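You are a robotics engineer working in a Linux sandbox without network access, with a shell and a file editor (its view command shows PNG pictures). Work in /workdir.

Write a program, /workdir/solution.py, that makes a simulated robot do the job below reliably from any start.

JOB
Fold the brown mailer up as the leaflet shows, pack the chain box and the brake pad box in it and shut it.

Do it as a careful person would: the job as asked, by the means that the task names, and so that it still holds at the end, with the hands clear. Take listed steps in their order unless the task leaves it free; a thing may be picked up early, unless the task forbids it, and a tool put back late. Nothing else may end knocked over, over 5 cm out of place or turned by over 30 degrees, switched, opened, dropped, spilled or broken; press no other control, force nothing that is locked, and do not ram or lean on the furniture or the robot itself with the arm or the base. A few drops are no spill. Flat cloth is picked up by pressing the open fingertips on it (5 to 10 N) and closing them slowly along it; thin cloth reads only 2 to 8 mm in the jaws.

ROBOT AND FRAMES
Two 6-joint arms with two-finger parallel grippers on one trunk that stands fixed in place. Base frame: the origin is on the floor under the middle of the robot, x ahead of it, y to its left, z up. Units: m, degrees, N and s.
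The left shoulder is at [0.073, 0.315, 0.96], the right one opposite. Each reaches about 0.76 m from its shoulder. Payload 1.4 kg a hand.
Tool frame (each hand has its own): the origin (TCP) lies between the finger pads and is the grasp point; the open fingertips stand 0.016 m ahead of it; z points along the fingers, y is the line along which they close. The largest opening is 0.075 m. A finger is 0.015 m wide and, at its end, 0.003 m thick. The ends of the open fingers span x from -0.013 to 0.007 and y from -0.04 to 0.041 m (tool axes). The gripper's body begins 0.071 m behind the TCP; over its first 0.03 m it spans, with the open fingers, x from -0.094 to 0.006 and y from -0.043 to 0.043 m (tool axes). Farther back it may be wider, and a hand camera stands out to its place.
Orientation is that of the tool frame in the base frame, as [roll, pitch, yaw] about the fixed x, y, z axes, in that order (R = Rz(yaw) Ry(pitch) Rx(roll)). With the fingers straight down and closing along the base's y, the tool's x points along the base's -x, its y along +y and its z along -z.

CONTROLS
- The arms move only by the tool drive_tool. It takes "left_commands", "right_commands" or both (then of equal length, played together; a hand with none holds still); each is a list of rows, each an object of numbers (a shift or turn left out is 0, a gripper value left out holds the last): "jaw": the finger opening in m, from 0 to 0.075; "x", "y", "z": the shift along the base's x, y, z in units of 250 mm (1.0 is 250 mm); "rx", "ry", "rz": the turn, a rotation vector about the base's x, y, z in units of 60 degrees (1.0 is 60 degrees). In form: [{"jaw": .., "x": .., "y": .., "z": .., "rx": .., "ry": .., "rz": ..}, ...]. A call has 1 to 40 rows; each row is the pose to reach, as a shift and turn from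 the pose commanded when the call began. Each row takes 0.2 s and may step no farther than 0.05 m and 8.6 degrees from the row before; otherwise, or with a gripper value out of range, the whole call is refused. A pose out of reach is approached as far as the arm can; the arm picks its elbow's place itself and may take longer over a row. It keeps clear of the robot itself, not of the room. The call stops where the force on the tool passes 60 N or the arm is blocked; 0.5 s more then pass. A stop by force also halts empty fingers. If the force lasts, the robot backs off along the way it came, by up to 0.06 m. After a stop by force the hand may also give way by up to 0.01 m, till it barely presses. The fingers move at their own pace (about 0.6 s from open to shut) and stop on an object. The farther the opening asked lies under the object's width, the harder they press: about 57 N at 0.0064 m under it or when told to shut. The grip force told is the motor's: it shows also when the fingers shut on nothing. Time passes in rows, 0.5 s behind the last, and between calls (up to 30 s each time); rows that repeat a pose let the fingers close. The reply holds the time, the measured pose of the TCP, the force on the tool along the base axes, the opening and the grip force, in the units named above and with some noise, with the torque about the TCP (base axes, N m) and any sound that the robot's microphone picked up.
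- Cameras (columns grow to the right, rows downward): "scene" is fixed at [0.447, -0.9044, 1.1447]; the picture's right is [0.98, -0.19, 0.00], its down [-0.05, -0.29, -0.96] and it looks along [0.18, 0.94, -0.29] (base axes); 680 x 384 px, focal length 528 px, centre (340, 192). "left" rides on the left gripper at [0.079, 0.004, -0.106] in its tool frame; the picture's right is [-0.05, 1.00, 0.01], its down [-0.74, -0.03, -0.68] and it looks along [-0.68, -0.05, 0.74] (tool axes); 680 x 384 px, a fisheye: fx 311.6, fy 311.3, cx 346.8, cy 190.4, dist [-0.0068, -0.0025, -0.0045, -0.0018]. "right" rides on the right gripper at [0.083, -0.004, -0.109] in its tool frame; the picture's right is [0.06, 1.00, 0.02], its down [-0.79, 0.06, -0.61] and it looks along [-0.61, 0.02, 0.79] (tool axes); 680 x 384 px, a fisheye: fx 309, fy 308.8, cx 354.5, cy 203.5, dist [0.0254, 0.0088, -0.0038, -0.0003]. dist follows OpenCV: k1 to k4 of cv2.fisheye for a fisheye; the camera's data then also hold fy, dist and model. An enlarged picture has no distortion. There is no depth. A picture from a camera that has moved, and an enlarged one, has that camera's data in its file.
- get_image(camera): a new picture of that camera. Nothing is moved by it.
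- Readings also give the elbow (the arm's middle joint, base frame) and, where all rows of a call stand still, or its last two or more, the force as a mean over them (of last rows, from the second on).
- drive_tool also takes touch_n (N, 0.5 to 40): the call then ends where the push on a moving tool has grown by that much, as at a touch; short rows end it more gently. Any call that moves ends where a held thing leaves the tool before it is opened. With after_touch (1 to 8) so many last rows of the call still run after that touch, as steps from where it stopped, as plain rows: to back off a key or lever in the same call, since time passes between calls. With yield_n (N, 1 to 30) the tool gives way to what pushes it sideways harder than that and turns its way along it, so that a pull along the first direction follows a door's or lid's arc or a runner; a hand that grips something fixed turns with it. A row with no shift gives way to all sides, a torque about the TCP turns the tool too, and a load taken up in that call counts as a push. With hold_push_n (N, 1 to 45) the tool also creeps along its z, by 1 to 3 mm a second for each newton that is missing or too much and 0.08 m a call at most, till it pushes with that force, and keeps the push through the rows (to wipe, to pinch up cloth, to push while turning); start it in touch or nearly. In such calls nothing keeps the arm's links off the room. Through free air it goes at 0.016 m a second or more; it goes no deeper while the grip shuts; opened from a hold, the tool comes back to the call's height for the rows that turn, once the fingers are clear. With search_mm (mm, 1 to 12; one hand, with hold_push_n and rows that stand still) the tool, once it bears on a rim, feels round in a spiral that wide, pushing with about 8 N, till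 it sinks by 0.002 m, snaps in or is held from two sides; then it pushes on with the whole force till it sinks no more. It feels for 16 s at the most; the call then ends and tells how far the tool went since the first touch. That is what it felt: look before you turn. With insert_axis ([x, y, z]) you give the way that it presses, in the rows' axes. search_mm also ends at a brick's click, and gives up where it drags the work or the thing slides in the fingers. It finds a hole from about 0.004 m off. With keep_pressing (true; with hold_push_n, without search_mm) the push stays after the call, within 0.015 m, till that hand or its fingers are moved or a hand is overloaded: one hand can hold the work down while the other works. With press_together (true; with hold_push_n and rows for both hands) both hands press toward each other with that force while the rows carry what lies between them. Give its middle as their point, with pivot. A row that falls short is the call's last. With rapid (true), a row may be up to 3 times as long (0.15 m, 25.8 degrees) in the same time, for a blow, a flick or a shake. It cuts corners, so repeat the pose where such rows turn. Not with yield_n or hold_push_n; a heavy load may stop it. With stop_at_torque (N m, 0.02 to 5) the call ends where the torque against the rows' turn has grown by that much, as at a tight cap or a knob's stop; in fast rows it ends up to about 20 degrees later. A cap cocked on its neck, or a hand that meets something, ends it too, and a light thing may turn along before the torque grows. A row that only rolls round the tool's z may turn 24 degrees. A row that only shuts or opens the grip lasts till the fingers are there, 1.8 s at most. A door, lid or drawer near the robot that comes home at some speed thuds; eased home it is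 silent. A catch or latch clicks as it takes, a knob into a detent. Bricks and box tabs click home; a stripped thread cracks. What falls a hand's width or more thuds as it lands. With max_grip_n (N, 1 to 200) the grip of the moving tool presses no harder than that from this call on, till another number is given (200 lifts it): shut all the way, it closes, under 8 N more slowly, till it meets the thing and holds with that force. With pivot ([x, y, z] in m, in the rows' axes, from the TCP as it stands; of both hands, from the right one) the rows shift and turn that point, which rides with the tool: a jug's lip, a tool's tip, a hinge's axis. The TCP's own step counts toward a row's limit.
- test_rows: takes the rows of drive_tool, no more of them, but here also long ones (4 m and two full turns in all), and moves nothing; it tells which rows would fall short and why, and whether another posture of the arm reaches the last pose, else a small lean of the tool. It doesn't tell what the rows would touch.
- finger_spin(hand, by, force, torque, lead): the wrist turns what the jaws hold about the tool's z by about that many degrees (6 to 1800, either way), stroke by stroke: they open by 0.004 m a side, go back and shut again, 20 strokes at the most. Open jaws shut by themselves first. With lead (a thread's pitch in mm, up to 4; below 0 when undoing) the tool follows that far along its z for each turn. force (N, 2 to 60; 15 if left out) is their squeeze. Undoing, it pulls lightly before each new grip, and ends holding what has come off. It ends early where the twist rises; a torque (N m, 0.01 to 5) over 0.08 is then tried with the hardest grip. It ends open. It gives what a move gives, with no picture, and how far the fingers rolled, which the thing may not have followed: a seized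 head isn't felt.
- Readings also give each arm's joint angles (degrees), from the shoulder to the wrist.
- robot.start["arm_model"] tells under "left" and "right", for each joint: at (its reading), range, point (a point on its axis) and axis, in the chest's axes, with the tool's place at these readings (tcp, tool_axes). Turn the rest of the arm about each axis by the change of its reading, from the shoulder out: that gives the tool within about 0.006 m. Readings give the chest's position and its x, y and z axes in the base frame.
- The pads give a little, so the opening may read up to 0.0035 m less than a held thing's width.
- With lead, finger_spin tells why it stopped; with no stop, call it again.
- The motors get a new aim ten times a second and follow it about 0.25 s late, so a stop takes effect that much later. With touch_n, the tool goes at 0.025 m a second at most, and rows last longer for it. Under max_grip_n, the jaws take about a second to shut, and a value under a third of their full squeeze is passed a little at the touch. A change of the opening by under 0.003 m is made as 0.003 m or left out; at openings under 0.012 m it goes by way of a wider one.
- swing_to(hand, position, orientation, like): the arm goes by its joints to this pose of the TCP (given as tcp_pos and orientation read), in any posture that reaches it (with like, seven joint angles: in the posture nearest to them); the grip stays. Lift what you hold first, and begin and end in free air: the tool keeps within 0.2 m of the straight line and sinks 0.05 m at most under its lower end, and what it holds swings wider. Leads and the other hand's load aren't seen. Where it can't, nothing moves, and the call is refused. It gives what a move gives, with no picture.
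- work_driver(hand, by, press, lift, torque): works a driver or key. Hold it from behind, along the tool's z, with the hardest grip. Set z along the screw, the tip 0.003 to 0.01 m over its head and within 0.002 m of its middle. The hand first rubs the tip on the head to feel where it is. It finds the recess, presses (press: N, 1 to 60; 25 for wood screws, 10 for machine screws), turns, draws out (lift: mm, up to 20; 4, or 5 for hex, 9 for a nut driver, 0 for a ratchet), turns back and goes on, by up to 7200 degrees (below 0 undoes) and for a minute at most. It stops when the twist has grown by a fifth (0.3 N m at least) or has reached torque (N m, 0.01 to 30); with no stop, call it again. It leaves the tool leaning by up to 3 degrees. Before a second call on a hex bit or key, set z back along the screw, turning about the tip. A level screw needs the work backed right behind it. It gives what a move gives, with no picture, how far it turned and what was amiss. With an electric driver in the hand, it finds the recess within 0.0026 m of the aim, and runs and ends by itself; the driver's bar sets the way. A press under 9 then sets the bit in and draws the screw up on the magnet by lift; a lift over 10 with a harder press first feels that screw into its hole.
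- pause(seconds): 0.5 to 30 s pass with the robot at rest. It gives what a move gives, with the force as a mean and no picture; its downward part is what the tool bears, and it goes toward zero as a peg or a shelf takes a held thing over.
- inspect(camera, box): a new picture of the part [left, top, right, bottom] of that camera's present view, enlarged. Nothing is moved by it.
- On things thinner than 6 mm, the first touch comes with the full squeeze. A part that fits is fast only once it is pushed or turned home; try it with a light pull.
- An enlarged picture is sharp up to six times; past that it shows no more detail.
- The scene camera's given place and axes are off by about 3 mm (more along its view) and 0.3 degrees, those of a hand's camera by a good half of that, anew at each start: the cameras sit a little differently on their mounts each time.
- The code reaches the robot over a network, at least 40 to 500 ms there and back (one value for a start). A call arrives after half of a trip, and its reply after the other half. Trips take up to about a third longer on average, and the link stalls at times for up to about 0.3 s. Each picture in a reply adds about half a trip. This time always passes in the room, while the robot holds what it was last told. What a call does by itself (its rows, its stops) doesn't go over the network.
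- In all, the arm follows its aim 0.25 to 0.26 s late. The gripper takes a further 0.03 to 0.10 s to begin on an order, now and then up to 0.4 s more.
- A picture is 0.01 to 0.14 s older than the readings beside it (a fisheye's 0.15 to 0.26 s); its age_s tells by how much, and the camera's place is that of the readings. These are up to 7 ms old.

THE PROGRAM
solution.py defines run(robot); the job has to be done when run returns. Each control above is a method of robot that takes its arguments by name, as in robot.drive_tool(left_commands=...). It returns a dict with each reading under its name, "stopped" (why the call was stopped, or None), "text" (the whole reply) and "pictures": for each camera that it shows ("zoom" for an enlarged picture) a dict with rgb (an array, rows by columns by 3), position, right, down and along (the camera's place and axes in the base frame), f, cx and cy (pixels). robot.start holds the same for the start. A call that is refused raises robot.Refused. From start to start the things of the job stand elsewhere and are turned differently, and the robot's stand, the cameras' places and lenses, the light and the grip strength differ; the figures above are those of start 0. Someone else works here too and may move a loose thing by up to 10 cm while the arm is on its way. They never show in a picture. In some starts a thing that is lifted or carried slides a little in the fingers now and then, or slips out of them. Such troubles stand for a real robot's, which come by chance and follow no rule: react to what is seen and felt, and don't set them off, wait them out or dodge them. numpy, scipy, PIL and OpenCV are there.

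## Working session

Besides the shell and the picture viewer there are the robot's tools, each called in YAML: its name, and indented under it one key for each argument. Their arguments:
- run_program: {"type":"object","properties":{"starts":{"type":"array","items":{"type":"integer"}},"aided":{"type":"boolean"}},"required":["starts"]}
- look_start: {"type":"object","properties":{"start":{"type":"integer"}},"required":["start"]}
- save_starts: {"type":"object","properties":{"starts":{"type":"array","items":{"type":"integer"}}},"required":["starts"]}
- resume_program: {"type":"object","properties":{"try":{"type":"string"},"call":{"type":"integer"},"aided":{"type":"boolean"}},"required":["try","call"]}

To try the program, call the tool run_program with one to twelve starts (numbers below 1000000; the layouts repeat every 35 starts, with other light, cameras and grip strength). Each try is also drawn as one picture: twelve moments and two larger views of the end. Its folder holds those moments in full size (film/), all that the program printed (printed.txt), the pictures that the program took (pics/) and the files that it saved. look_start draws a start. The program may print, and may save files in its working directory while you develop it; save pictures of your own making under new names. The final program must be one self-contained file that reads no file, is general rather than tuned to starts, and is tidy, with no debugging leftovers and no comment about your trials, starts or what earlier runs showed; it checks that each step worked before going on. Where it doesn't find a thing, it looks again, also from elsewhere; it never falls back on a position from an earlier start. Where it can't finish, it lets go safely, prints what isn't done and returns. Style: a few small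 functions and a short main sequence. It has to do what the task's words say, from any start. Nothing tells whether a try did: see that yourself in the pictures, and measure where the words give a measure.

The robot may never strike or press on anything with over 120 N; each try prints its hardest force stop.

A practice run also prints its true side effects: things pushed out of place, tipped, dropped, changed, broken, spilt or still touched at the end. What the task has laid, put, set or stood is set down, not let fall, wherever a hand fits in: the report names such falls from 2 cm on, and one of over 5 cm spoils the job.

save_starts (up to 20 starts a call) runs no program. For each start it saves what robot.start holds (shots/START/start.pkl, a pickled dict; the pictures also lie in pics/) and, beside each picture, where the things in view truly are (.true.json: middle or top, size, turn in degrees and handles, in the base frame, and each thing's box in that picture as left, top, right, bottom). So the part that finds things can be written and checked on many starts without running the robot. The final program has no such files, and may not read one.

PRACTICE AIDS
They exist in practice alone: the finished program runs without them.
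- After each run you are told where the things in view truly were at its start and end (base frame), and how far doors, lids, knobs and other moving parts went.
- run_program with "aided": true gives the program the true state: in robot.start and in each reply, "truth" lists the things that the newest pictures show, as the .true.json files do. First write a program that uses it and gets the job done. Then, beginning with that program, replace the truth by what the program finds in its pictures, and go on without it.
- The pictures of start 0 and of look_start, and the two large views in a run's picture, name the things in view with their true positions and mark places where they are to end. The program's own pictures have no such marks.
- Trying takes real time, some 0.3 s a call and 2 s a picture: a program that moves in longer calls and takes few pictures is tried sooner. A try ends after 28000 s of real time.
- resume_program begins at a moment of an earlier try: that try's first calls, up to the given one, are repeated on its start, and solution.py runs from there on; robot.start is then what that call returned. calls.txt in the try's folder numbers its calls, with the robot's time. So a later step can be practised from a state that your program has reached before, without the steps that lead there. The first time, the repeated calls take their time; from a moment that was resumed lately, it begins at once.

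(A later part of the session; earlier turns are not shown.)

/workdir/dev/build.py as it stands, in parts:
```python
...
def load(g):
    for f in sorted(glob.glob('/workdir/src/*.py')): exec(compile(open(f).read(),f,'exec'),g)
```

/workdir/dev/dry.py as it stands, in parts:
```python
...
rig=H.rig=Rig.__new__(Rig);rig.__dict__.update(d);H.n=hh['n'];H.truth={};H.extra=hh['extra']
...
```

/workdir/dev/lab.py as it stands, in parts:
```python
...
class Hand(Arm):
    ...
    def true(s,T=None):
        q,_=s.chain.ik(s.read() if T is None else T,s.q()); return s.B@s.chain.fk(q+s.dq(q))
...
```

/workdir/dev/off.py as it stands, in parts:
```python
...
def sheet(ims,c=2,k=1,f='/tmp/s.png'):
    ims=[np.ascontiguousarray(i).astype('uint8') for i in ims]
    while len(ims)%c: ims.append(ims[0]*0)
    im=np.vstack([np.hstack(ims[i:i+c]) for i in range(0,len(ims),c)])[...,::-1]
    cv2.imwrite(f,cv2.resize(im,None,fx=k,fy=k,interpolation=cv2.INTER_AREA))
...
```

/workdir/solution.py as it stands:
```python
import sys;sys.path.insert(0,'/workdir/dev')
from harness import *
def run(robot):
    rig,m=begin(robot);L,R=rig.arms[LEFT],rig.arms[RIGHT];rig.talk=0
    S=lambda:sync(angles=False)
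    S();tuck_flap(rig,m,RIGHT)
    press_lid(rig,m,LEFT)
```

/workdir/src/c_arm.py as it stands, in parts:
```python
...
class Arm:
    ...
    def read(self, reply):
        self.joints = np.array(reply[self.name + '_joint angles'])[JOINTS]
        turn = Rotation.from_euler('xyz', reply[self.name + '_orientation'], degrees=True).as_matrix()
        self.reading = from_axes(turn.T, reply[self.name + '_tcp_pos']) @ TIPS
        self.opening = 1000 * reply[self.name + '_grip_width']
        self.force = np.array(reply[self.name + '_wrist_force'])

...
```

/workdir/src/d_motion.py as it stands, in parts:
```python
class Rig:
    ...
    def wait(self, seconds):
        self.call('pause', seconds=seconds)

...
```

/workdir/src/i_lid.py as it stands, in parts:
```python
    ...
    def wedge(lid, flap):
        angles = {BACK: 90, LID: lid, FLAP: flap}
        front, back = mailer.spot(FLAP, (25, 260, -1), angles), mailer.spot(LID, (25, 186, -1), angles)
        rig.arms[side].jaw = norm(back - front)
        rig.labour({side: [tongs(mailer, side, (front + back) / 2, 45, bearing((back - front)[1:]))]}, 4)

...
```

```bash
cd /workdir; cat src/h_sides.py src/i_lid.py dev/harness.py dev/dry.py; cat dev/tr dev/sheet.py dev/off.py
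```

```text
def ear_pose(mailer, side, wall, ear, angle):
    way = PANELS[wall][2][1]
    flat_point = (129, way * np.interp(angle, (10, 60, 145), (66, 73, 64)), np.interp(angle, (0, 70), (-6, -4)))
    point = mailer.spot(ear[RIGHT], flat_point, {ear[RIGHT]: angle, wall: np.interp(angle, (0, 30), (84, 88))})
    if wall == BACK:
        return mailer.hand(side, point, -90, 53, np.interp(angle, (-15, 35, 145), (-10, -45, -60)))
    return mailer.hand(side, point, 0, 44, np.interp(angle, (0, 100), (-45, 0)))


def fold_ear(rig, mailer, side, wall, ear):
    at = lambda angle: ear_pose(mailer, side, wall, ear, angle)
    arc = [at(angle) for angle in (-15, 10, 35, 60, 85, 110, 130, 146)]
    rig.reach({side: shift(*mailer.frame[:3, 0] * 30 * side) @ arc[0]}, 0, 90)
    rig.labour({side: arc}, 5)
    rig.wait(12)
    rig.arms[side].push = 0 * Z
    rig.trace({side: [at(125), at(105), at(85), at(50), shift(*mailer.frame[:3, 0] * 45 * side) @ at(35)]})
    log('ear')


def raise_side(rig, mailer, side):
    def at(x, z, lean):
        return finger(mailer, side, (x, 0, z), lean, 14, 40)

    rig.reach({side: at(228, -0.5, 10)}, 40, 90)
    rig.trace({side: [at(223.4, -0.5, 10)]}, 1.5)
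    rig.press({side: mailer.frame[:3, :3] @ (-6 * side, 0, -2)})
    rig.trace({side: [at(222, 15, 10), at(217, 30, 12)]}, 2)
    rig.arms[side].push = mailer.frame[:3, :3] @ (-4 * side, 0, 0)
    rig.trace({side: [at(208, 40, 25), at(187, 48, 38), at(176, 54, 38)]}, 3)
    rig.arms[side].push = 0 * Z
    rig.trace({side: [at(245, 25, 38)]})
    log('up')


def roll_in(rig, mailer, side):
    """Raise the outer wall from under the strip's end; one finger then holds it while the other rolls the rest in."""
    def under(outer, bent, x, lean, jaw):
        point = mailer.spot(INNER[RIGHT], (x, -10, -4), {OUTER[RIGHT]: outer, RIM[RIGHT]: 12, INNER[RIGHT]: bent})
        return jaw, finger(mailer, side, point, lean, 25, -jaw)

    def astride(z, lean, jaw):
        return jaw, finger(mailer, side, (96, -10, z), lean, 25, jaw)

    rig.arms[side].jaw = 0
    rig.trace({side: [finger(mailer, side, (x, -10, 8), 50, 22) for x in (235, 198)]})
    for jaw, target in (under(10, 30, 185, 52, 0), under(30, 33, 180, 55, 0), under(55, 38, 178, 58, 14),
                        under(75, 40, 178, 60, 24), astride(52, 60, 35), astride(52, 45, 35), astride(52, 30, 35),
                        astride(52, 15, 35), astride(51, 0, 35), astride(44, 0, 29), astride(36, 0, 23), astride(28, 0, 16)):
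        rig.arms[side].jaw = jaw
        rig.labour({side: [target]}, 8)
    rig.arms[side].push = 0 * Z
    rig.grip(side, 0, max_grip_n=20)
    log('pinched')


def seat_tabs(rig, mailer, side):
    """Wipe down the inner wall, pressing it outward, till its tabs click into the floor's slots."""
    def at(x, z):
        return finger(mailer, side, (x, -12, z), -8, 25, -30)

    rig.arms[side].jaw = 30
    rig.trace({side: [at(84, 26)]}, 3, max_grip_n=200)
    rig.trace({side: [at(80, 50)]}, 5)
    rig.press({side: 10 * side * mailer.frame[:3, 0]})
    rig.trace({side: [at(84, 38), at(84, 15)]}, 3)
    rig.press({side: 0 * Z})
    rig.trace({side: [at(78, 15)]})
    log('seated')


def hold_wall(rig, mailer, side):
    """Pinch a finished side wall and press it on the mat."""
    approach(rig, mailer, side, finger(mailer, side, (89.5, -22, 48), 0, 38), 40, 90)
    rig.grip(side, 0, max_grip_n=25)
    rig.press({side: -15 * Z})


def free_wall(rig, mailer, side):
    rig.press({side: 0 * Z})
    rig.grip(side, 30, max_grip_n=200)
    withdraw(rig, mailer, side, 90)


def square_lid(rig, mailer, side):
    """Pinch a wing flat with the lid, and leave the back wall upright."""
    def at(x, angle):
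        return mailer.hand(side, behind_wall(mailer, BACK, angle, x, 125, -1.5), 0, 68)

    rig.rise(side, height=130)
    rig.arms[side].jaw = 75
    rig.glide({side: at(165, 86)})
    rig.trace({side: [at(62, 86)]}, 20)
    rig.grip(side, 0)
    rig.trace({side: [at(62, 90)]}, 3)
    shot()
    rig.grip(side, 60)
    rig.trace({side: [at(165, 88)]}, 20)
# ---------------------------------------------------------------- shutting the lid

def tongs(mailer, side, point, out, toward_robot=0):
    """A hand that leans outward and closes across the mailer's x, turned about that toward the robot."""
    return mailer.frame @ about(np.multiply(point, (side, 1, 1)), X, toward_robot) @ inv(mailer.frame) @ mailer.hand(side, point, 0, out)


def fold_wing(rig, mailer, side):
    """Swing a wing round with one fingertip; the other finger comes to back the lid."""
    def at(angle, jaw=None):
        tip = mailer.spot(WING[RIGHT], (122, 178, -2), {BACK: 89, LID: 0, WING[RIGHT]: angle})
        rig.arms[side].jaw = jaw = jaw or (58 - tip[1] if angle > 90 else 43)
        return mailer.hand(side, tip + jaw / 2 * Y, 0, 62)

    approach(rig, mailer, side, at(-15), 43)
    for angle in (15, 40, 65, 90, 110, 125, 140, 152, 162):
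        rig.labour({side: [at(angle)]}, 6)
    shot()
    rig.wait(12)
    rig.arms[side].push = 0 * Z
    for jaw in (35, 55, 75):
        rig.arms[side].jaw = jaw
        rig.trace({side: [mailer.hand(side, (50, 60 - jaw / 2, 125), 0, 62)]}, 4)
    mailer.angles[WING[side]] = 90
    withdraw(rig, mailer, side)
    log('wing')


def fold_flap(rig, mailer, side):
    """Pinch the tuck flap and turn it about its crease."""
    def at(lid, flap, y=231):
        return tongs(mailer, side, mailer.spot(FLAP, (20, y, 1.5), {BACK: 89, LID: lid, FLAP: flap}), 45, lid + flap)

    approach(rig, mailer, side, at(0, 0), 50)
    rig.grip(side, 0, max_grip_n=25)
    rig.press({side: -8 * Z})
    rig.trace({side: [at(0, 30), at(-6, 60), at(-15, 91)]}, 3)
    shot()
    rig.wait(20)
    rig.trace({side: [at(-8, 75), at(-2, 52)]}, 3)
    rig.press({side: 0 * Z})
    rig.grip(side, 20, max_grip_n=200)
    rig.trace({side: [at(0, 50, 295)]})
    mailer.angles[FLAP] = 52
    withdraw(rig, mailer, side)
    log('flap')


def tuck_flap(rig, mailer, side):
    """With one finger on the flap and one on the lid, crease the flap and bring it in behind the front wall."""
    def wedge(lid, flap):
        angles = {BACK: 90, LID: lid, FLAP: flap}
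        front, back = mailer.spot(FLAP, (25, 260, -1), angles), mailer.spot(LID, (25, 186, -1), angles)
        rig.arms[side].jaw = norm(back - front)
        rig.labour({side: [tongs(mailer, side, (front + back) / 2, 45, bearing((back - front)[1:]))]}, 4)

    arc = [tongs(mailer, side, mailer.spot(FLAP, (25, 264, -3), {BACK: 90, LID: lid, FLAP: flap}) + 25 * Y, 45)
           for lid, flap in ((0, 25), (0, 48), (6, 55), (8, 65), (8, 77), (7, 90), (4, 102), (2, 112))]
    approach(rig, mailer, side, arc[0], 50)
    rig.labour({side: arc[1:]}, 6)
    for flap in (125, 138, 150):
        wedge(0, flap)
    rig.wait(8)
    wedge(0, 132)
    for lid in (0, 15, 30, 40, 50, 58, 66):
        wedge(lid, 115)
    mailer.angles.update({LID: 60, FLAP: 120})
    shot()
    log('tucked')


def press_lid(rig, mailer, side):
    """Take the lid over from the hand that holds its flap in, and press it home."""
    arc = [tongs(mailer, side, mailer.spot(LID, (55, 200, -3), {BACK: 90, LID: angle}), 50) for angle in (45, 60, 68, 75, 82, 90)]
    approach(rig, mailer, side, arc[0], 0)
    rig.labour({side: arc[1:4]}, 6)
    other = rig.arms[-side]
    other.push, other.jaw = 0 * Z, other.jaw + 10
    rig.trace({-side: [other.goal @ shift(0, 5 * side, -40)]}, 4)
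    withdraw(rig, mailer, -side, 130)
    rig.labour({side: arc[4:]})
    for f in (8, 15):
        rig.press({side: -f * Z})
    withdraw(rig, mailer, side)
    rig.wait(30)
    shot()
    log('shut')


import sys,pickle,time,glob,os,copy
sys.path.insert(0,'/workdir/dev');import build;build.load(globals())
np.set_printoptions(precision=1,suppress=True,linewidth=220)
SHORT=lambda n:''.join(w[0] for w in n.replace('brown mailer ','').split())
class H: old={}
def autotrace(name,r):
    if not getattr(H,'m',None) or not hasattr(H,'G'): return
    fr=sys._getframe(2);st=[]
    while fr:
        n=fr.f_code.co_name
        if n not in('call','play','g','<lambda>','<module>','_run_code','_run_module_as_main','run'): st.append(n)
        fr=fr.f_back
    old=H.old;ch=[]
    new={SHORT(n):t['now'] for n,t in H.truth.items() if 'now' in t}
    if 'brown mailer' in H.truth:
        p=true_place();new['tilt']=H.truth['brown mailer'].get('tilt',0)
        if abs(p-old.get('M',0)).max()>1.6: old['M']=p;ch.append(f'M{p.round().astype(int)}')
    for k,v in new.items():
        if abs(v-old.get(k,0))>1.5: old[k]=v;ch.append(f'{k}={v:.0f}')
    F=inv(H.m.frame);hs=[]
    if 'left_joint angles' in r:
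        for a in H.rig.arms.values():
            a.read(r);P=(F@a.hand)[:3,3]
            if norm(np.r_[P,a.opening]-old.get(a.name,0))>1:
                old[a.name]=np.r_[P,a.opening];hs.append(f"{a.name[0].upper()}{P.round().astype(int)} e{(F@(a.hand-a.goal))[:3,3].round().astype(int)} p{(F[:3,:3]@a.load).round().astype(int)} w{a.opening:.0f}")
    with open('trace.txt','a') as f: f.write(re.sub(r' +',' ',f"#{H.n} {'/'.join(st[::-1][-3:])} {' '.join(hs)} | {' '.join(ch)}\n").replace('[ ','[').replace(' p[0 0 0]',''))
def autock(r):
    if not getattr(H,'m',None) or not hasattr(H,'G') or 'left_joint angles' not in r: return
    for a in H.rig.arms.values(): a.read(r)
    key=np.r_[H.t,H.rig.arms[LEFT].joints,H.rig.arms[RIGHT].joints]
    d={k:v for k,v in H.rig.__dict__.items() if k!='robot'}
    with open('ck.pkl','ab') as f: pickle.dump((key,d,H.m,{k:getattr(H,k,None) for k in('n','G','scene','z0','extra','old')}),f)
def stream(f):
    with open(f,'rb') as g:
        while g.peek(1): yield pickle.load(g)
class Proxy:
    def __init__(s,robot): s._r=robot; s.start=robot.start; s.Refused=robot.Refused; H.n=0; H.last=robot.start; H.truth={}; H.shots=0;s.note(robot.start)
    def note(s,r):
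        if 'time_s' in r: H.t=r['time_s']
        H.truth={t['name']:t for t in r.get('truth',[])}
    def __getattr__(s,name):
        f=getattr(s._r,name)
        def g(**kw):
            r=f(**kw); H.n+=1; H.last=r; s.note(r); autotrace(name,r); autock(r)
            if name in('drive_tool','pause','swing_to'):
                extra=[l for l in r['text'].split('\n') if not l.startswith(('left_','right_','chest','time_s','left joints','right joints')) and l.strip()]
                if extra: open('trace.txt','a').write(f'#{H.n} x >> '+' | '.join(extra)[:160]+'\n');print(f'  >>#{H.n}',' | '.join(extra)[:260])
            return r
        return g
_look=Rig.look
def look(self,side):
    v=_look(self,side)
    m=getattr(H,'m',None)
    pickle.dump(dict(pic=v.picture,camera=v.camera,reading=v.reading,side=side,truth=H.truth,G=getattr(H,'G',None),place=m and m.place,angles=m and dict(m.angles),hands={k:(a.hand,a.opening,a.joints) for k,a in self.arms.items()},tag=getattr(H,'tag','')),open(f'v{H.n:04d}.pkl','wb'))
    v.n=H.n
    return v
Rig.look=look
def tpose(t): return lying(*1000*np.array(t['centre'][:2]),t['yaw'])
def flat(T): return np.r_[T[:2,3],bearing(T[:,0])]
def true_place(name='brown mailer'):
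    return flat(H.G@tpose(H.truth[name]))
def sync(m=None,angles=True):
    m=m or H.m
    if 'brown mailer' in H.truth: m.place=true_place()
    for n,t in H.truth.items():
        k=n.replace('brown mailer ','')
        if angles and k in m.angles and 'now' in t: m.angles[k]=t['now']
def state():
    out=''
    if 'brown mailer' in H.truth: out=f"M{flat(inv(H.m.frame)@lying(*true_place()))}"+(f" tilt{H.truth['brown mailer']['tilt']}" if H.truth['brown mailer'].get('tilt') else '')
    return out+' '+' '.join(f"{SHORT(n)}={t['now']:.0f}" for n,t in sorted(H.truth.items()) if abs(t.get('now',0))>.5)
def log(msg,*sides):
    F=inv(H.m.frame);o=[]
    for s in sides:
        a=H.rig.arms[s];o.append(f"{a.name[0]}{(F@a.hand)[:3,3]} e{(F@(a.hand-a.goal))[:3,3]} F{(F[:3,:3]@a.force).round().astype(int)} w{a.opening:.1f}")
    print(f'#{H.n} {msg}',*o,state())
def mark(name): print(f'CK {name} call {H.n} t={H.t}')
def begin(robot):
    p=Proxy(robot)
    if robot.start['time_s']>1:
        rig=Rig.__new__(Rig);rig.robot=p;H.rig=rig
        key=np.r_[H.t,np.array(robot.start['left_joint angles'])[JOINTS],np.array(robot.start['right_joint angles'])[JOINTS]]
        C=[pickle.load(open(f,'rb')) for f in glob.glob('/workdir/ck/*.pkl') if abs(float(os.path.basename(f).split('_')[0])-H.t)<20]
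        for f in sorted(glob.glob('/workdir/runs/*/ck.pkl'))[::-1]:
            if any(norm(c[0]-key)<.2 for c in C): break
            C+=[c for c in stream(f) if abs(c[0][0]-H.t)<5]
        k,d,H.m,h=min(C,key=lambda c:norm(c[0]-key));print('resume mismatch',norm(k-key).round(2))
        rig.__dict__.update(d)
        for a,b in h.items(): setattr(H,a,b)
        N=[int(l.split()[0]) for f in sorted(glob.glob('/workdir/runs/*/calls.txt')) for l in open(f) if l.split()[1:2]==[f'{H.t:.1f}'] and abs(int(l.split()[0])-H.n)<4]
        if N: H.n=N[-1]
        for a in rig.arms.values():
            if not hasattr(a,'push'): a.push=a.load=np.zeros(3)
        return rig,H.m
    rig=H.rig=Rig(p);H.scene={k:v for k,v in robot.start['pictures']['scene'].items() if k!='rgb'};H.m=None
    m,sights=survey(rig);H.m=m;H.sights=sights;H.G=np.eye(4);H.z0=740
    if 'brown mailer' in H.truth: H.G=m.frame@inv(tpose(H.truth['brown mailer']));H.z0=1000*H.truth['brown mailer']['foot_top_z'][0]
    E=np.array([(m.frame@c@inv(v.arm.mount)-v.placed(v.arm.errors)@inv(v.arm.mount))[:3,3] for v,c,w in sights])
    print('survey',len(sights),m.place,'res',E.std(0).round(2).tolist(),'G',flat(H.G),'cpu',round(time.process_time()))
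    return rig,m
def save(im,msg=''):
    im=np.ascontiguousarray(im[...,::-1]).astype('uint8'); cv2.putText(im,f'{H.shots} {msg}',(5,20),0,.6,(0,255,255),2); cv2.imwrite(f's{H.shots:03d}.png',im); H.shots+=1
def shot(msg='',P=(0,20,50),half=150):
    sc=H.scene;d=(carry(inv(H.G)@H.m.frame,P)+H.z0*Z)/1000-sc['position'];z=d@sc['along'];u=sc['cx']+sc['f']*(d@sc['right'])/z;v=sc['cy']+sc['f']*(d@sc['down'])/z;w=sc['f']*half/1000/z
    save(H.rig.robot.inspect(camera='scene',box=[u-w,v-w,u+w,v+w])['pictures']['zoom']['rgb'],msg)
def peek(side,msg=''): save(H.rig.look(side).picture['rgb'],msg)
import re
def row_to(side,T):
    arm=H.rig.arms[side];q,mg=arm.solve(T,arm.aim);tcp=arm.chain(q)[0]@inv(TIPS);b=arm.order@inv(TIPS)
    return dict(zip(('x','y','z','rx','ry','rz','jaw'),map(float,(*(tcp-b)[:3,3]/250,*untwist(tcp@inv(b))[3:]/60,min(arm.jaw,75)/1000))))
def probe(side,T):
    t=H.rig.robot.test_rows(**{H.rig.arms[side].name+'_commands':[row_to(side,T)]})['text']
    k=re.search(r'short by ([\d.]+) m',t)
    return (1000*float(k.group(1)) if k else 0),t
def zoom(side,P,half=40,msg=''):
    v=_look(H.rig,side);W=carry(H.m.frame,P);u=v.pixels(W);w=310*half/norm(W-v.camera[:3,3])
    save(H.rig.robot.inspect(camera=v.arm.name,box=[u[0]-w*1.7,u[1]-w,u[0]+w*1.7,u[1]+w])['pictures']['zoom']['rgb'],msg)
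def ang(*names): return [next((t['now'] for n,t in H.truth.items() if SHORT(n)==k and 'now' in t),np.nan) for k in names]
def tab(msg,s='r'):
    a=ang(s+'ow',s+'wt',s+'iw');p=H.m.spot(INNER[1],(226.3,0,1.5),dict(zip((OUTER[1],RIM[1],INNER[1]),np.nan_to_num(a))))
    print(H.n,msg,a,ang('fw','bw'),f'tab {p[0]:.2f} {p[2]:.2f}')
"""python dry.py CALL : dry-run solution.py from the newest checkpoint with that call number (kinematics only)"""
import sys,os;os.chdir('/tmp');sys.path.insert(0,'/workdir/dev')
import chk,harness as h
from harness import *
if '/' in sys.argv[1]:
    r,c=sys.argv[1].split('/');k,d,H.m,hh=[e for e in stream(glob.glob(f'/workdir/runs/{r}*/ck.pkl')[0]) if e[3]['n']<=int(c)][-1]
else: f=max(glob.glob(f'/workdir/ck/*_{sys.argv[1]}_*.pkl'),key=os.path.getmtime);k,d,H.m,hh=pickle.load(open(f,'rb'))
rig=H.rig=Rig.__new__(Rig);rig.__dict__.update(d);H.n=hh['n'];H.truth={};H.extra=hh['extra']
H.t=0
for a in rig.arms.values():
    if not hasattr(a,'push'): a.push=a.load=np.zeros(3)
if len(sys.argv)>2: H.m.place=np.array(eval(sys.argv[2]),float)
seen={};chk.ARMS.update(rig.arms)
def where():
    fr=sys._getframe(2);st=[]
    while fr:
        if fr.f_code.co_name not in('play','<module>','<lambda>'): st.append(f'{fr.f_code.co_name}:{fr.f_lineno}')
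        fr=fr.f_back
    return '/'.join(st[::-1][:3])
_step=Arm.step_to
def step_to(a,aim):
    _step(a,aim);a.joints=aim;a.reading=shift(*.8*a.load)@a.chain(aim)[0];a.opening=max(a.jaw,getattr(H,'held',0))
    T=a.correction(aim)@a.order;P=carry(T,chk.BODY[::3]);o=rig.arms[-a.side]
    vals={'platform':np.maximum(P[:,0]-172,P[:,2]-118).min()-8,'mat':carry(a.goal,np.vstack([chk.hand_pts(a.jaw),chk.BODY[::3]]))[:,2].min()-6,'arms':chk.gap(T,o.correction(o.aim)@o.order)-50 if norm(T[:3,3]-o.goal[:3,3])<330 else 99,
          'J3':aim[2]-60,'limit':min((aim-a.range[:,0]).min(),(a.range[:,1]-aim).min())-8}
    fr=sys._getframe(1);names=set()
    while fr: names.add(fr.f_code.co_name);fr=fr.f_back
    free=names&{'approach','withdraw','glide','rise','reach'}
    if norm(a.goal[:2,3]-H.m.place[:2])<330:
        F=H.m.folds();W=np.vstack([carry(H.m.frame@F[n],P[::5]) for n,P in chk.PTS.items()]);N=np.concatenate([[n]*len(P[::5]) for n,P in chk.PTS.items()])
        for k,d in chk.arm_sdf(a.side,a.goal,aim,W,a.opening)[0].items():
            if k=='fing':
                if not free: continue
                d=np.where(carry(inv(a.goal),W)[:,2]>-12,99,d)
            vals[chk.SHORT(N[d.argmin()])+':'+k]=d.min()-1.5-6
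    for n,v in vals.items():
        if v<0: key=(where(),a.name,n);seen[key]=min(v,seen.get(key,0))
Arm.step_to=step_to
def call(s,*a,**k): H.n+=1;return dict(stopped=None,text='')
Rig.call=call
h.begin=lambda r:(rig,H.m)
for n in('tab','zoom','shot','mark','peek','sync','log'): setattr(h,n,lambda *a,**k:None)
g={};exec(compile(open('/workdir/solution.py').read(),'solution.py','exec'),g)
try: g['run'](None)
finally:
    for k,v in seen.items(): print(*k,round(v))
    print('calls',H.n)
#!/bin/bash
# tr [first last] : trace lines of the newest run that changed something
d=$(ls -d /workdir/runs/* | tail -1); [ -n "$3" ] && d=/workdir/runs/$3
cut -d' ' -f1,3- $d/trace.txt | grep -v '^#[0-9]* | $' | awk -v a=${1:-0} -v b=${2:-99999} '{n=substr($1,2)+0; if(n>=a&&n<=b)print}'
import sys,glob,cv2,numpy as np,os
d=sys.argv[1] if len(sys.argv)>1 and sys.argv[1]!='-' else sorted(glob.glob('/workdir/runs/*'))[-1]
fs=sorted(glob.glob(d+'/s[0-9]*.png'))
if len(sys.argv)>2: fs=[fs[i] for i in eval('np.r_['+sys.argv[2]+']') if i<len(fs)]
ims=[cv2.imread(f) for f in fs]
c=2 if len(ims)<=4 else 3
if len(ims)>6: ims=[cv2.resize(i,None,fx=.75,fy=.75,interpolation=cv2.INTER_AREA) for i in ims]
if len(ims)>12: c=4
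while len(ims)%c: ims.append(ims[0]*0)
cv2.imwrite('/tmp/s.png',np.vstack([np.hstack(ims[i:i+c]) for i in range(0,len(ims),c)])); print(d,len(fs))
import sys,pickle,time,glob,os;sys.path.insert(0,'/workdir/dev');import build;build.load(globals())
np.set_printoptions(precision=2,suppress=True,linewidth=220)
def load_views(run,arms=None,pat='v*'):
    st=int(run.split('start')[1])
    if arms is None:
        s=pickle.load(open(f'/workdir/shots/{st%35}/start.pkl','rb'));arms={k:Arm(s,k) for k in (LEFT,RIGHT)}
    V=[]
    for f in sorted(glob.glob(f'/workdir/runs/{run}/{pat}.pkl')):
        d=pickle.load(open(f,'rb'));a=arms[d['side']];p=d['pic'];a.joints=d['hands'][d['side']][2]
        a.reading=d.get('reading',from_axes([p['right'],p['down'],p['along']],p['position'])@inv(a.mount))
        v=View(p,a);v.d=d;v.n=int(os.path.basename(f)[1:5]);V.append(v)
    return arms,V
def sheet(ims,c=2,k=1,f='/tmp/s.png'):
    ims=[np.ascontiguousarray(i).astype('uint8') for i in ims]
    while len(ims)%c: ims.append(ims[0]*0)
    im=np.vstack([np.hstack(ims[i:i+c]) for i in range(0,len(ims),c)])[...,::-1]
    cv2.imwrite(f,cv2.resize(im,None,fx=k,fy=k,interpolation=cv2.INTER_AREA))
def dots(im,u,col=(255,0,0),r=1):
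    im=np.ascontiguousarray(im).copy()
    for p in u:
        if abs(p).max()<3000: cv2.circle(im,tuple(np.round(p).astype(int).tolist()),r,col,-1)
    return im
```

```bash
cd /workdir; python - <<'E'
import re
s=open('src/i_lid.py').read()
s=s.replace("""    wedge(0, 132)
    for lid in (0, 15, 30, 40, 50, 58, 66):
        wedge(lid, 115)""","""    wedge(5, 132)
    for lid in (18, 30, 40, 50, 58, 66):
        wedge(lid, 115)""")
open('src/i_lid.py','w').write(s)
E
python dev/dry.py 063/407; dev/tr 408 440 063_start1
```

```text
run:6/tuck_flap:62/wedge:55 right J3 -9
run:6/tuck_flap:62/wedge:55 right tf:body -4
run:6/tuck_flap:64/wedge:55 right tf:body -2
run:6/tuck_flap:66/wedge:55 right tf:body -15
run:7/press_lid:84/withdraw:25 left tf:fing -14
run:7/press_lid:84/withdraw:26 left l:fing -12
run:7/press_lid:84/withdraw:26 left tf:fing -6
calls 441
#408 L[-183 -17 127] e[0 -2 -3] w75 R[186 -18 129] e[1 -3 -1] w54 | 
#409 R[19 65 213] e[-1 -3 -2] w54 | 
#410 R[20 49 203] e[0 -3 -2] w54 | 
#411 R[19 34 196] e[-1 1 0] p[0 1 0] w54 | tf=55 l=5
#412 R[18 25 188] e[-2 1 0] p[0 1 0] w54 | tf=63 l=7 bw=91
#413 R[18 22 177] e[-2 1 -1] p[1 0 0] w54 | tf=71 l=10
#414 R[19 21 169] e[-1 -1 1] p[1 0 1] w54 | tf=80
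#415 R[20 25 161] e[0 -4 1] p[1 0 0] w55 | tf=92
#416 R[20 31 156] e[0 -2 2] p[2 1 0] w55 | tf=105 l=8
#417 R[20 40 145] e[0 1 1] p[2 2 0] w41 | tf=128 l=4
#418 R[20 43 139] e[0 2 2] p[2 2 0] w35 | tf=143
#419 R[22 46 129] e[2 0 -1] p[2 2 -1] w27 | tf=152 l=1
#422 R[24 46 131] e[4 4 -4] p[2 2 -1] w33 | tf=146
#423 R[24 41 141] e[4 3 -3] p[2 2 0] w45 | tf=123 l=-2
#424 R[21 25 137] e[1 8 0] p[2 2 1] w45 | tf=126 l=6
#425 R[20 8 128] e[0 9 3] p[2 0 1] w45 | M[405 -28 -87] tf=130 l=16
#426 R[19 -5 117] e[-1 5 3] p[2 -1 1] w44 | l=27
#428 R[21 -20 103] e[1 -2 1] p[2 -2 0] w45 | M[403 -29 -88] tf=126 l=42
#429 R[21 -24 91] e[1 -2 -1] p[3 -2 0] w44 | l=52
#430 R[22 -26 83] e[2 -1 -1] p[3 -2 0] w44 | l=58
#432 R[21 -27 78] e[1 -1 3] p[3 -2 0] w44 | tf=128 l=62
#433 R[20 -29 86] e[0 1 5] p[1 -1 0] w60 | M[399 -30 -89] tf=91 l=51
#435 R[185 -19 127] e[0 -4 -3] w60 | M[397 -31 -89] tf=81 l=24
#436 L[-186 -14 127] e[0 -2 -3] w75 R[185 -17 128] e[0 -2 -2] w60 | 
#437 R[3 -18 122] e[3 -7 -1] w60 | M[411 73 -97] tf=85 l=28
#438 R[2 -26 109] e[2 -5 -1] w60 | tf=88 l=31
#439 R[-2 -27 99] e[-2 0 2] p[0 1 0] w60 | M[418 75 -97] llw=105 tf=97 l=36
#440 L[-187 -14 126] e[-1 -2 -4] w75 R[0 -33 82] e[0 0 0] p[0 1 0] w60 | tf=100
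```

resume_program:
  try: "063_start1"
  call: 407
  aided: true

```text
start 1: the program ran to its end; ended at 937 s after 37 calls; force stops 0; side effects: none; picture: runs/066_start1/film.png
truly, at the start (base frame, m): brown mailer middle [0.404, -0.023, 0.743], turned -88.0 degrees; chain box middle [0.486, 0.253, 0.751], turned 136.0 degrees; brown mailer inside top [0.408, -0.022, 0.744], turned -88.0 degrees; brake pad box middle [0.362, -0.309, 0.75], turned 136.0 degrees; brown mailer left front ear middle [0.315, 0.088, 0.743], turned to -0.0 degrees (shut 90.0, open 0.0); brown mailer right front ear middle [0.324, -0.14, 0.743], turned to -0.0 degrees (shut 90.0, open 0.0); brown mailer right wall top middle [0.41, -0.182, 0.743], turned to 0.0 degrees (shut 90.0, open 0.0); brown mailer right inner wall middle [0.411, -0.217, 0.743], turned to 0.0 degrees (shut 90.0, open 0.0); brown mailer left outer wall middle [0.399, 0.102, 0.743], turned to -0.0 degrees (shut 90.0, open 0.0); brown mailer right outer wall middle [0.409, -0.147, 0.743], turned to -0.0 degrees (shut 90.0, open 0.0); brown mailer left wall top middle [0.398, 0.137, 0.743], turned to 0.0 degrees (shut 90.0, open 0.0); brown mailer front wall middle [0.319, -0.026, 0.743], turned to 0.0 degrees (shut 90.0, open 0.0); brown mailer left inner wall middle [0.396, 0.171, 0.743], turned to 0.0 degrees (shut 90.0, open 0.0); brown mailer left back ear middle [0.483, 0.094, 0.743], turned to 0.0 degrees (shut 90.0, open 0.0); brown mailer right back ear middle [0.492, -0.133, 0.743], turned to 0.0 degrees (shut 90.0, open 0.0); brown mailer back wall middle [0.489, -0.019, 0.743], turned to -0.0 degrees (shut 90.0, open 0.0)
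truly, at the end (base frame, m): brown mailer middle [0.402, -0.028, 0.743], turned -85.0 degrees; brake pad box middle [0.41, -0.027, 0.772], turned -86.0 degrees; brown mailer right wall top middle [0.409, -0.118, 0.806], turned to 81.1 degrees (shut 90.0, open 0.0); brown mailer left wall top middle [0.394, 0.062, 0.807], turned to 78.2 degrees (shut 90.0, open 0.0); brown mailer right lid wing middle [0.404, -0.108, 0.803], turned to 95.0 degrees (shut 90.0, open 0.0); brown mailer left lid wing middle [0.391, 0.051, 0.803], turned to 95.7 degrees (shut 90.0, open 0.0); brown mailer right outer wall middle [0.409, -0.121, 0.775], turned to 89.6 degrees (shut 90.0, open 0.0); brown mailer right front ear middle [0.379, -0.12, 0.773], turned to 89.5 degrees (shut 90.0, open 0.0); brown mailer right inner wall middle [0.409, -0.114, 0.776], turned to 98.1 degrees (shut 90.0, open 0.0); brown mailer left outer wall middle [0.394, 0.065, 0.775], turned to 89.7 degrees (shut 90.0, open 0.0); brown mailer left inner wall middle [0.395, 0.058, 0.776], turned to 101.0 degrees (shut 90.0, open 0.0); brown mailer lid middle [0.406, -0.028, 0.825], turned to 67.9 degrees (shut 90.0, open 0.0); brown mailer tuck flap middle [0.354, -0.032, 0.815], turned to 104.2 degrees (shut 90.0, open 0.0); brown mailer front wall middle [0.348, -0.032, 0.774], turned to 89.2 degrees (shut 90.0, open 0.0); brown mailer back wall middle [0.455, -0.024, 0.774], turned to 91.1 degrees (shut 90.0, open 0.0); red towel middle [0.66, 0.5, 0.757], its own corners [[0.694, 0.439, 0.742], [0.753, 0.512, 0.742], [0.572, 0.533, 0.742], [0.582, 0.372, 0.742]], 35% lying open
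truly, parts that move: brown mailer left front ear turns from 90 (shut) to 0 (open) degrees: -0 at the start, -0 to 89.5 on the way, 89.5 at the end; brown mailer right front ear turns from 90 (shut) to 0 (open) degrees: -0 at the start, -0 to 89.5 on the way, 89.5 at the end; brown mailer right wall top turns from 90 (shut) to 0 (open) degrees: 0 at the start, 0 to 81.1 on the way, 81.1 at the end; brown mailer right inner wall turns from 90 (shut) to 0 (open) degrees: 0 at the start, 0 to 98.1 on the way, 98.1 at the end; brown mailer left outer wall turns from 90 (shut) to 0 (open) degrees: -0 at the start, -0 to 89.7 on the way, 89.7 at the end; brown mailer right outer wall turns from 90 (shut) to 0 (open) degrees: -0 at the start, -0 to 89.6 on the way, 89.6 at the end; brown mailer left wall top turns from 90 (shut) to 0 (open) degrees: 0 at the start, 0 to 78.2 on the way, 78.2 at the end; brown mailer front wall turns from 90 (shut) to 0 (open) degrees: 0 at the start, 0 to 89.5 on the way, 89.2 at the end
resume mismatch 0.0
#428 tucked M[ -1.7 -13.9  -2. ] bw=91 fw=90 liw=101 llw=96 lwt=78 l=51 rfe=90 riw=98 rlw=95 row=90 rwt=81 tf=134
  >>#432 stopped in row 2 (right hand): the held thing left the tool; the commanded pose is now the measured one
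#444 shut M[  2.3 -13.1   2. ] lbe=90 lfe=90 liw=101 llw=96 low=90 lwt=78 l=68 rfe=90 riw=98 rlw=95 row=90 rwt=81
```

```bash
cd /workdir; dev/tr 417 450; python dev/sheet.py - 0:4
```

```text
#417 R[25 38 140] e[0 -1 -1] p[2 2 0] w39 | tf=124 l=3
#418 R[25 42 138] e[0 1 1] p[2 3 0] w30 | tf=140
#419 R[28 47 133] e[3 3 -2] p[3 3 0] w24 | tf=152 l=-0
#420 R[28 48 133] e[3 4 -2] p[3 3 0] w24 | bw=89
#421 R[28 41 135] e[3 8 -2] p[3 3 0] w35 | tf=137
#422 R[29 22 133] e[4 9 -2] p[2 2 0] w44 | M[405 -29 -88] tf=128 l=6 bw=91
#423 R[27 5 126] e[2 6 1] p[2 0 1] w44 | M[399 -29 -88] tf=130 l=14
#424 R[24 -5 117] e[-1 5 2] p[2 -1 1] w44 | M[395 -26 -88] tf=133 l=22
#425 R[24 -16 105] e[-1 2 3] p[2 -2 0] w44 | l=32
#426 R[24 -21 96] e[-1 1 4] p[3 -3 0] w44 | M[393 -26 -89] l=40
#427 R[24 -24 84] e[-1 1 3] p[3 -3 -1] w44 | l=51
#429 L[-186 -18 127] e[-1 -3 -3] w0 | 
#430 L[-56 -2 126] e[-1 0 0] w0 | 
#431 L[-54 -13 110] e[1 2 0] w0 R[25 -25 83] e[0 1 2] p[3 -3 -1] w44 | 
#432 L[-53 -19 101] e[2 2 1] w0 R[25 -29 80] e[0 -3 -2] p[3 -3 -1] w44 | l=61
#432 >> stopped in row 2 (right hand): the held thing left the tool; the commanded pose is now the measured one
#433 L[-56 -24 99] e[-1 -3 -1] w0 R[26 -31 76] e[1 -5 -6] p[3 -3 -1] w44 | tf=130 l=64
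#434 L[-53 -23 93] e[2 2 2] w0 R[28 -33 73] e[3 -7 -8] p[3 -3 -1] w44 | M[392 -28 -88] l=68
#435 L[-51 -20 94] e[4 5 4] w0 R[55 -41 104] e[1 -2 -3] w54 | M[394 -30 -85] tf=105 l=64
#436 R[185 -16 126] e[0 -1 -4] w54 | 
#437 L[-54 -27 82] e[1 1 2] w0 | l=77 tf=100
#438 L[-55 -31 70] e[0 -2 1] p[-1 0 -1] w0 | l=87 tf=92
#439 L[-59 -35 64] e[-4 -6 -5] p[0 0 -8] w0 | l=91 tf=91
#440 L[-62 -41 61] e[-7 -12 -8] p[0 0 -15] w0 | 
#441 L[-54 -31 68] e[1 -2 -1] w0 | l=90
#442 L[-184 -17 128] e[1 -2 -2] w0 | l=68
/workdir/runs/066_start1 2
```

View /tmp/s.png

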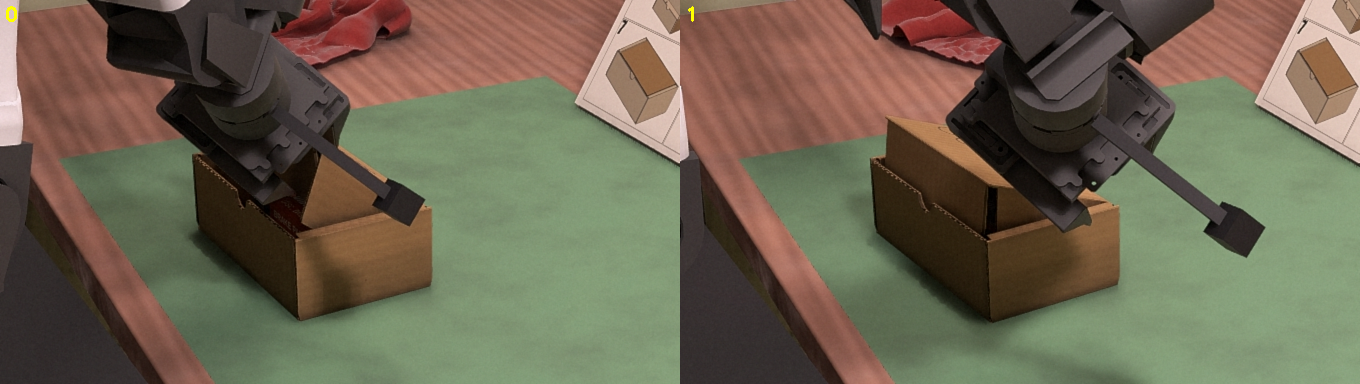

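```bash
cd /workdir; python - <<'E'
s=open('src/i_lid.py').read()
s=s.replace("""    for flap in (125, 138, 150):
        wedge(0, flap)
    rig.wait(8)
    wedge(5, 132)
    for lid in (18, 30, 40, 50, 58, 66):
        wedge(lid, 115)""","""    for lid in (18, 30, 40, 50, 58, 66):
        wedge(lid, 108)""").replace("(7, 90), (4, 102), (2, 112))]","(8, 90), (8, 102))]")
open('src/i_lid.py','w').write(s)
E
python dev/dry.py 063/407
```

```text
run:6/tuck_flap:62/wedge:55 right tf:body -15
run:7/press_lid:80/withdraw:25 left tf:fing -14
run:7/press_lid:80/withdraw:26 left l:fing -12
run:7/press_lid:80/withdraw:26 left tf:fing -6
calls 435
```

resume_program:
  try: "063_start1"
  call: 407
  aided: true

```text
start 1: the program ran to its end; ended at 921 s after 30 calls; force stops 0; side effects: none; picture: runs/067_start1/film.png
truly, at the start (base frame, m): brown mailer middle [0.404, -0.023, 0.743], turned -88.0 degrees; chain box middle [0.486, 0.253, 0.751], turned 136.0 degrees; brown mailer inside top [0.408, -0.022, 0.744], turned -88.0 degrees; brake pad box middle [0.362, -0.309, 0.75], turned 136.0 degrees; brown mailer left front ear middle [0.315, 0.088, 0.743], turned to -0.0 degrees (shut 90.0, open 0.0); brown mailer right front ear middle [0.324, -0.14, 0.743], turned to -0.0 degrees (shut 90.0, open 0.0); brown mailer right wall top middle [0.41, -0.182, 0.743], turned to 0.0 degrees (shut 90.0, open 0.0); brown mailer right inner wall middle [0.411, -0.217, 0.743], turned to 0.0 degrees (shut 90.0, open 0.0); brown mailer left outer wall middle [0.399, 0.102, 0.743], turned to -0.0 degrees (shut 90.0, open 0.0); brown mailer right outer wall middle [0.409, -0.147, 0.743], turned to -0.0 degrees (shut 90.0, open 0.0); brown mailer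 left wall top middle [0.398, 0.137, 0.743], turned to 0.0 degrees (shut 90.0, open 0.0); brown mailer front wall middle [0.319, -0.026, 0.743], turned to 0.0 degrees (shut 90.0, open 0.0); brown mailer left inner wall middle [0.396, 0.171, 0.743], turned to 0.0 degrees (shut 90.0, open 0.0); brown mailer left back ear middle [0.483, 0.094, 0.743], turned to 0.0 degrees (shut 90.0, open 0.0); brown mailer right back ear middle [0.492, -0.133, 0.743], turned to 0.0 degrees (shut 90.0, open 0.0); brown mailer back wall middle [0.489, -0.019, 0.743], turned to -0.0 degrees (shut 90.0, open 0.0)
truly, at the end (base frame, m): brown mailer middle [0.411, -0.028, 0.743], turned -84.0 degrees; brown mailer right wall top middle [0.421, -0.117, 0.806], turned to 81.1 degrees (shut 90.0, open 0.0); brown mailer left wall top middle [0.401, 0.062, 0.807], turned to 78.2 degrees (shut 90.0, open 0.0); brown mailer right front ear middle [0.39, -0.12, 0.773], turned to 89.5 degrees (shut 90.0, open 0.0); brown mailer right outer wall middle [0.421, -0.12, 0.775], turned to 89.6 degrees (shut 90.0, open 0.0); brown mailer right inner wall middle [0.42, -0.113, 0.776], turned to 98.1 degrees (shut 90.0, open 0.0); brown mailer right lid wing middle [0.421, -0.107, 0.78], turned to 95.1 degrees (shut 90.0, open 0.0); brown mailer left outer wall middle [0.4, 0.065, 0.775], turned to 89.7 degrees (shut 90.0, open 0.0); brown mailer left inner wall middle [0.401, 0.058, 0.776], turned to 101.0 degrees (shut 90.0, open 0.0); brown mailer left lid wing middle [0.403, 0.052, 0.78], turned to 95.7 degrees (shut 90.0, open 0.0); brown mailer lid middle [0.411, -0.028, 0.803], turned to 91.4 degrees (shut 90.0, open 0.0); brown mailer front wall middle [0.357, -0.034, 0.774], turned to 89.2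 degrees (shut 90.0, open 0.0); brown mailer tuck flap middle [0.36, -0.033, 0.773], turned to 88.2 degrees (shut 90.0, open 0.0); brown mailer back wall middle [0.464, -0.022, 0.774], turned to 91.1 degrees (shut 90.0, open 0.0); red towel middle [0.66, 0.5, 0.757], its own corners [[0.694, 0.439, 0.742], [0.753, 0.512, 0.742], [0.572, 0.533, 0.742], [0.582, 0.372, 0.742]], 35% lying open
truly, parts that move: brown mailer left front ear turns from 90 (shut) to 0 (open) degrees: -0 at the start, -0 to 89.5 on the way, 89.5 at the end; brown mailer right front ear turns from 90 (shut) to 0 (open) degrees: -0 at the start, -0 to 89.5 on the way, 89.5 at the end; brown mailer right wall top turns from 90 (shut) to 0 (open) degrees: 0 at the start, 0 to 81.1 on the way, 81.1 at the end; brown mailer right inner wall turns from 90 (shut) to 0 (open) degrees: 0 at the start, 0 to 98.1 on the way, 98.1 at the end; brown mailer left outer wall turns from 90 (shut) to 0 (open) degrees: -0 at the start, -0 to 89.7 on the way, 89.7 at the end; brown mailer right outer wall turns from 90 (shut) to 0 (open) degrees: -0 at the start, -0 to 89.6 on the way, 89.6 at the end; brown mailer left wall top turns from 90 (shut) to 0 (open) degrees: 0 at the start, 0 to 78.2 on the way, 78.2 at the end; brown mailer front wall turns from 90 (shut) to 0 (open) degrees: 0 at the start, 0 to 89.5 on the way, 89.2 at the end
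resume mismatch 0.0
#422 tucked M[1.3 4.9 1. ] bw=91 fw=90 lfe=90 llw=96 lwt=78 l=64 rfe=90 riw=98 rlw=95 row=90 rwt=81 tf=107
#437 shut M[ 2.8 -4.2  3. ] lbe=90 lfe=90 liw=101 llw=96 low=90 lwt=78 l=91 rfe=90 riw=98 rlw=95 row=90 rwt=81
```

```bash
cd /workdir; dev/tr 414 450; python dev/sheet.py - 0:4
```

```text
#414 R[24 21 168] e[-1 0 2] p[1 0 0] w50 | tf=80
#415 R[25 19 158] e[0 -4 1] p[1 0 0] w50 | tf=95
#416 R[25 11 138] e[0 0 1] p[1 1 0] w48 | tf=106 l=17
#417 R[25 -3 126] e[0 -1 -1] p[2 1 -1] w48 | tf=109 l=30
#418 R[26 -11 116] e[1 1 0] p[2 2 -1] w48 | l=39
#419 R[28 -16 103] e[3 4 -1] p[2 2 -1] w48 | M[411 -28 -86] l=49
#420 R[27 -22 93] e[2 3 0] p[2 2 0] w48 | l=57
#421 R[27 -25 83] e[2 3 1] p[2 1 -1] w48 | tf=107 l=64
#423 L[-185 -16 128] e[0 -1 -2] w0 | 
#424 L[-55 -3 126] e[0 -1 0] w0 | 
#425 L[-55 -18 107] e[0 -2 -3] w0 | 
#426 L[-53 -17 103] e[2 4 3] p[0 0 1] w0 | 
#427 L[-51 -18 95] e[4 7 5] w0 R[29 -26 81] e[4 2 -1] p[2 1 -1] w48 | tf=104 l=69
#428 L[-53 -22 92] e[2 3 2] w0 R[53 -43 105] e[-1 -3 -3] w57 | M[403 -30 -84]
#429 R[184 -18 128] e[-1 -3 -2] w57 | 
#430 L[-59 -36 76] e[-4 -8 -5] p[-1 -2 -1] w0 | l=83 tf=96
#431 L[-56 -30 68] e[-1 -1 -1] w0 | l=89 tf=91
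#432 L[-58 -33 63] e[-3 -4 -6] p[0 0 -8] w0 | l=91 tf=88
#433 L[-59 -37 61] e[-4 -8 -8] p[0 0 -15] w0 | 
#434 L[-55 -31 67] e[0 -2 -2] w0 | 
#435 L[-187 -17 128] e[-2 -2 -2] w0 | 
/workdir/runs/067_start1 2
```

View /tmp/s.png

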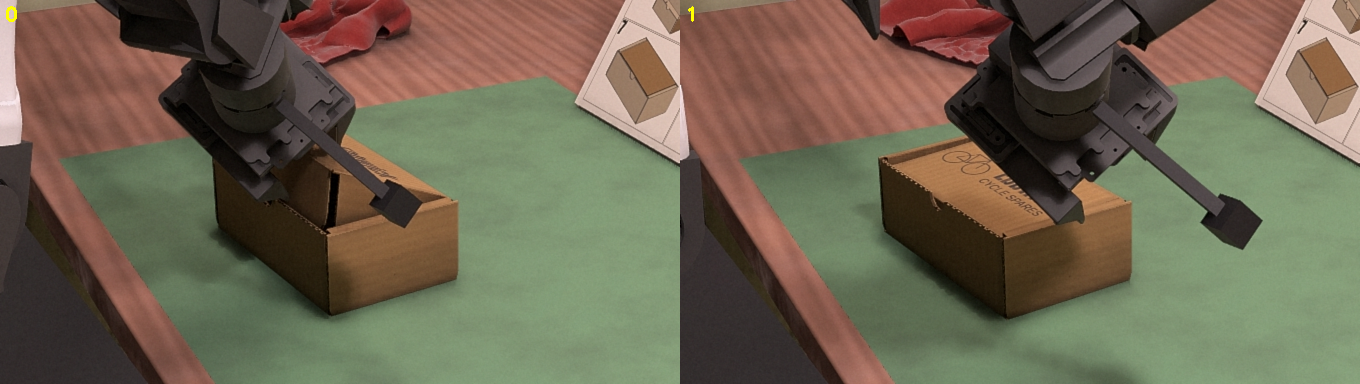

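```bash
cd /workdir; ls shots/3 shots/3/pics; python - <<'E'
import json,glob,numpy as np,collections
names=collections.Counter()
rows=[]
for s in range(35):
    T={}
    for f in glob.glob(f'/workdir/shots/{s}/**/*.true.json',recursive=True):
        d=json.load(open(f))
        for t in (d if isinstance(d,list) else d.get('things',d)):
            T[t['name']]=t
    o=[]
    for n,t in T.items():
        if n.startswith('brown mailer '): continue
        names[n]+=1
        c=t.get('centre') or t.get('top') or t.get('middle')
        o.append(f"{''.join(w[:2] for w in n.split())}({c[0]*1000:.0f},{c[1]*1000:.0f}"+(f",{t['yaw']:.0f}" if 'yaw' in t and 'towel' not in n else '')+(f",z{1000*t['foot_top_z'][0]:.0f}" if 'foot_top_z' in t and ('box' in n or 'mailer' in n) else '')+')')
    print(s,*sorted(o))
print(names)
E
```

```text
shots/3:
pics
start.pkl

shots/3/pics:
000_left.json
000_left.png
000_left.true.json
000_right.json
000_right.png
000_right.true.json
000_scene.json
000_scene.png
000_scene.true.json
0 brma(470,157,-68,z736) brpabo(516,-217,149,z736) chbo(553,412,-140,z736)
1 brma(404,-23,-88,z741) brpabo(362,-309,136,z741) chbo(486,253,136,z741)
2 brma(451,57,-143,z746) brpabo(396,-233,-115,z746) chbo(358,427,-54,z746)
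3 brma(366,126,-100,z747) brpabo(391,-164,44,z747) chbo(318,404,24,z747)
4 brma(471,8,-140,z746) brpabo(481,-361,24,z746) chbo(490,370,-120,z746)
5 brma(462,50,-74,z734) brpabo(426,-320,96,z734) chbo(402,417,90,z734)
6 brma(375,171,-54,z737) brpabo(369,-261,85,z737) chbo(369,470,4,z737)
7 brma(392,-135,-43,z732) brpabo(435,-438,167,z732) chbo(402,237,-143,z732)
8 brma(462,122,-120,z730) brpabo(515,-239,27,z730) chbo(503,391,71,z730)
9 brma(423,-14,-59,z732) brpabo(393,-225,-36,z732) chbo(365,384,170,z732)
10 brma(331,26,-104,z740) brpabo(413,-234,34,z740) chbo(270,413,-180,z740)
11 brma(388,0,-80,z742) brpabo(444,-307,-68,z742) chbo(465,323,-77,z742)
12 brma(468,126,-135,z732) brpabo(488,-305,-13,z732) chbo(471,374,92,z732) reto(665,615)
13 brma(421,18,-94,z746) brpabo(425,-266,-121,z746) chbo(410,432,-71,z746)
14 brma(383,-99,-51,z743) brpabo(279,-382,62,z743) chbo(360,234,178,z743)
15 brma(436,67,-141,z740) brpabo(406,-393,154,z740) chbo(467,339,106,z740)
16 brma(433,-44,-67,z749) brpabo(432,-266,-72,z749) chbo(414,317,47,z749)
17 brma(475,72,-112,z735) brpabo(446,-285,-26,z735) chbo(504,373,-122,z735)
18 brma(447,16,-114,z745) brpabo(452,-316,45,z745) chbo(446,378,45,z745)
19 brma(476,-62,-111,z731) brpabo(496,-288,78,z731) chbo(405,353,10,z731)
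20 brma(443,-18,-66,z747) brpabo(439,-330,-1,z747) chbo(326,268,-31,z747)
21 brma(421,-71,-110,z743) brpabo(406,-394,-113,z743) chbo(406,273,-65,z743)
22 brma(387,28,-116,z737) brpabo(435,-337,-131,z737) chbo(483,368,144,z737)
23 brma(401,-46,-98,z744) brpabo(507,-345,-102,z744) chbo(389,282,46,z744)
24 brma(466,10,-93,z747) brpabo(469,-284,110,z747) chbo(536,380,-96,z747)
25 brma(368,95,-106,z730) brpabo(377,-261,148,z730) chbo(418,427,-155,z730)
26 brma(429,42,-78,z741) brpabo(490,-240,-134,z741) chbo(458,330,-180,z741)
27 brma(391,82,-97,z744) brpabo(395,-279,127,z744) chbo(325,372,-96,z744)
28 brma(364,-74,-96,z730) brpabo(318,-436,-3,z730) chbo(369,244,86,z730)
29 brma(464,22,-128,z742) brpabo(403,-327,46,z742) chbo(435,329,64,z742)
30 brma(339,120,-49,z748) brpabo(411,-309,-107,z748) chbo(353,384,65,z748)
31 brma(400,-8,-179,z733) brpabo(348,-402,125,z733) chbo(373,236,-19,z733)
32 brma(482,153,-96,z745) brpabo(523,-188,-57,z745) chbo(465,467,177,z745)
33 brma(460,-50,-61,z749) brpabo(501,-412,167,z749) chbo(537,272,-50,z749)
34 brma(480,45,-55,z733) brpabo(502,-344,-163,z733) chbo(390,324,-47,z733)
Counter({'brown mailer': 35, 'chain box': 35, 'brake pad box': 35, 'red towel': 1})
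```

```bash
cd /workdir/dev; cat > t.py <<'E'
from off import *
ims=[pickle.load(open(f'/workdir/shots/{s}/start.pkl','rb'))['pictures']['scene']['rgb'] for s in (0,2,4,6,7,10,12,14,19,24,31,33)]
sheet(ims,3,0.8)
E
python t.py
```

```text
(no output)
```

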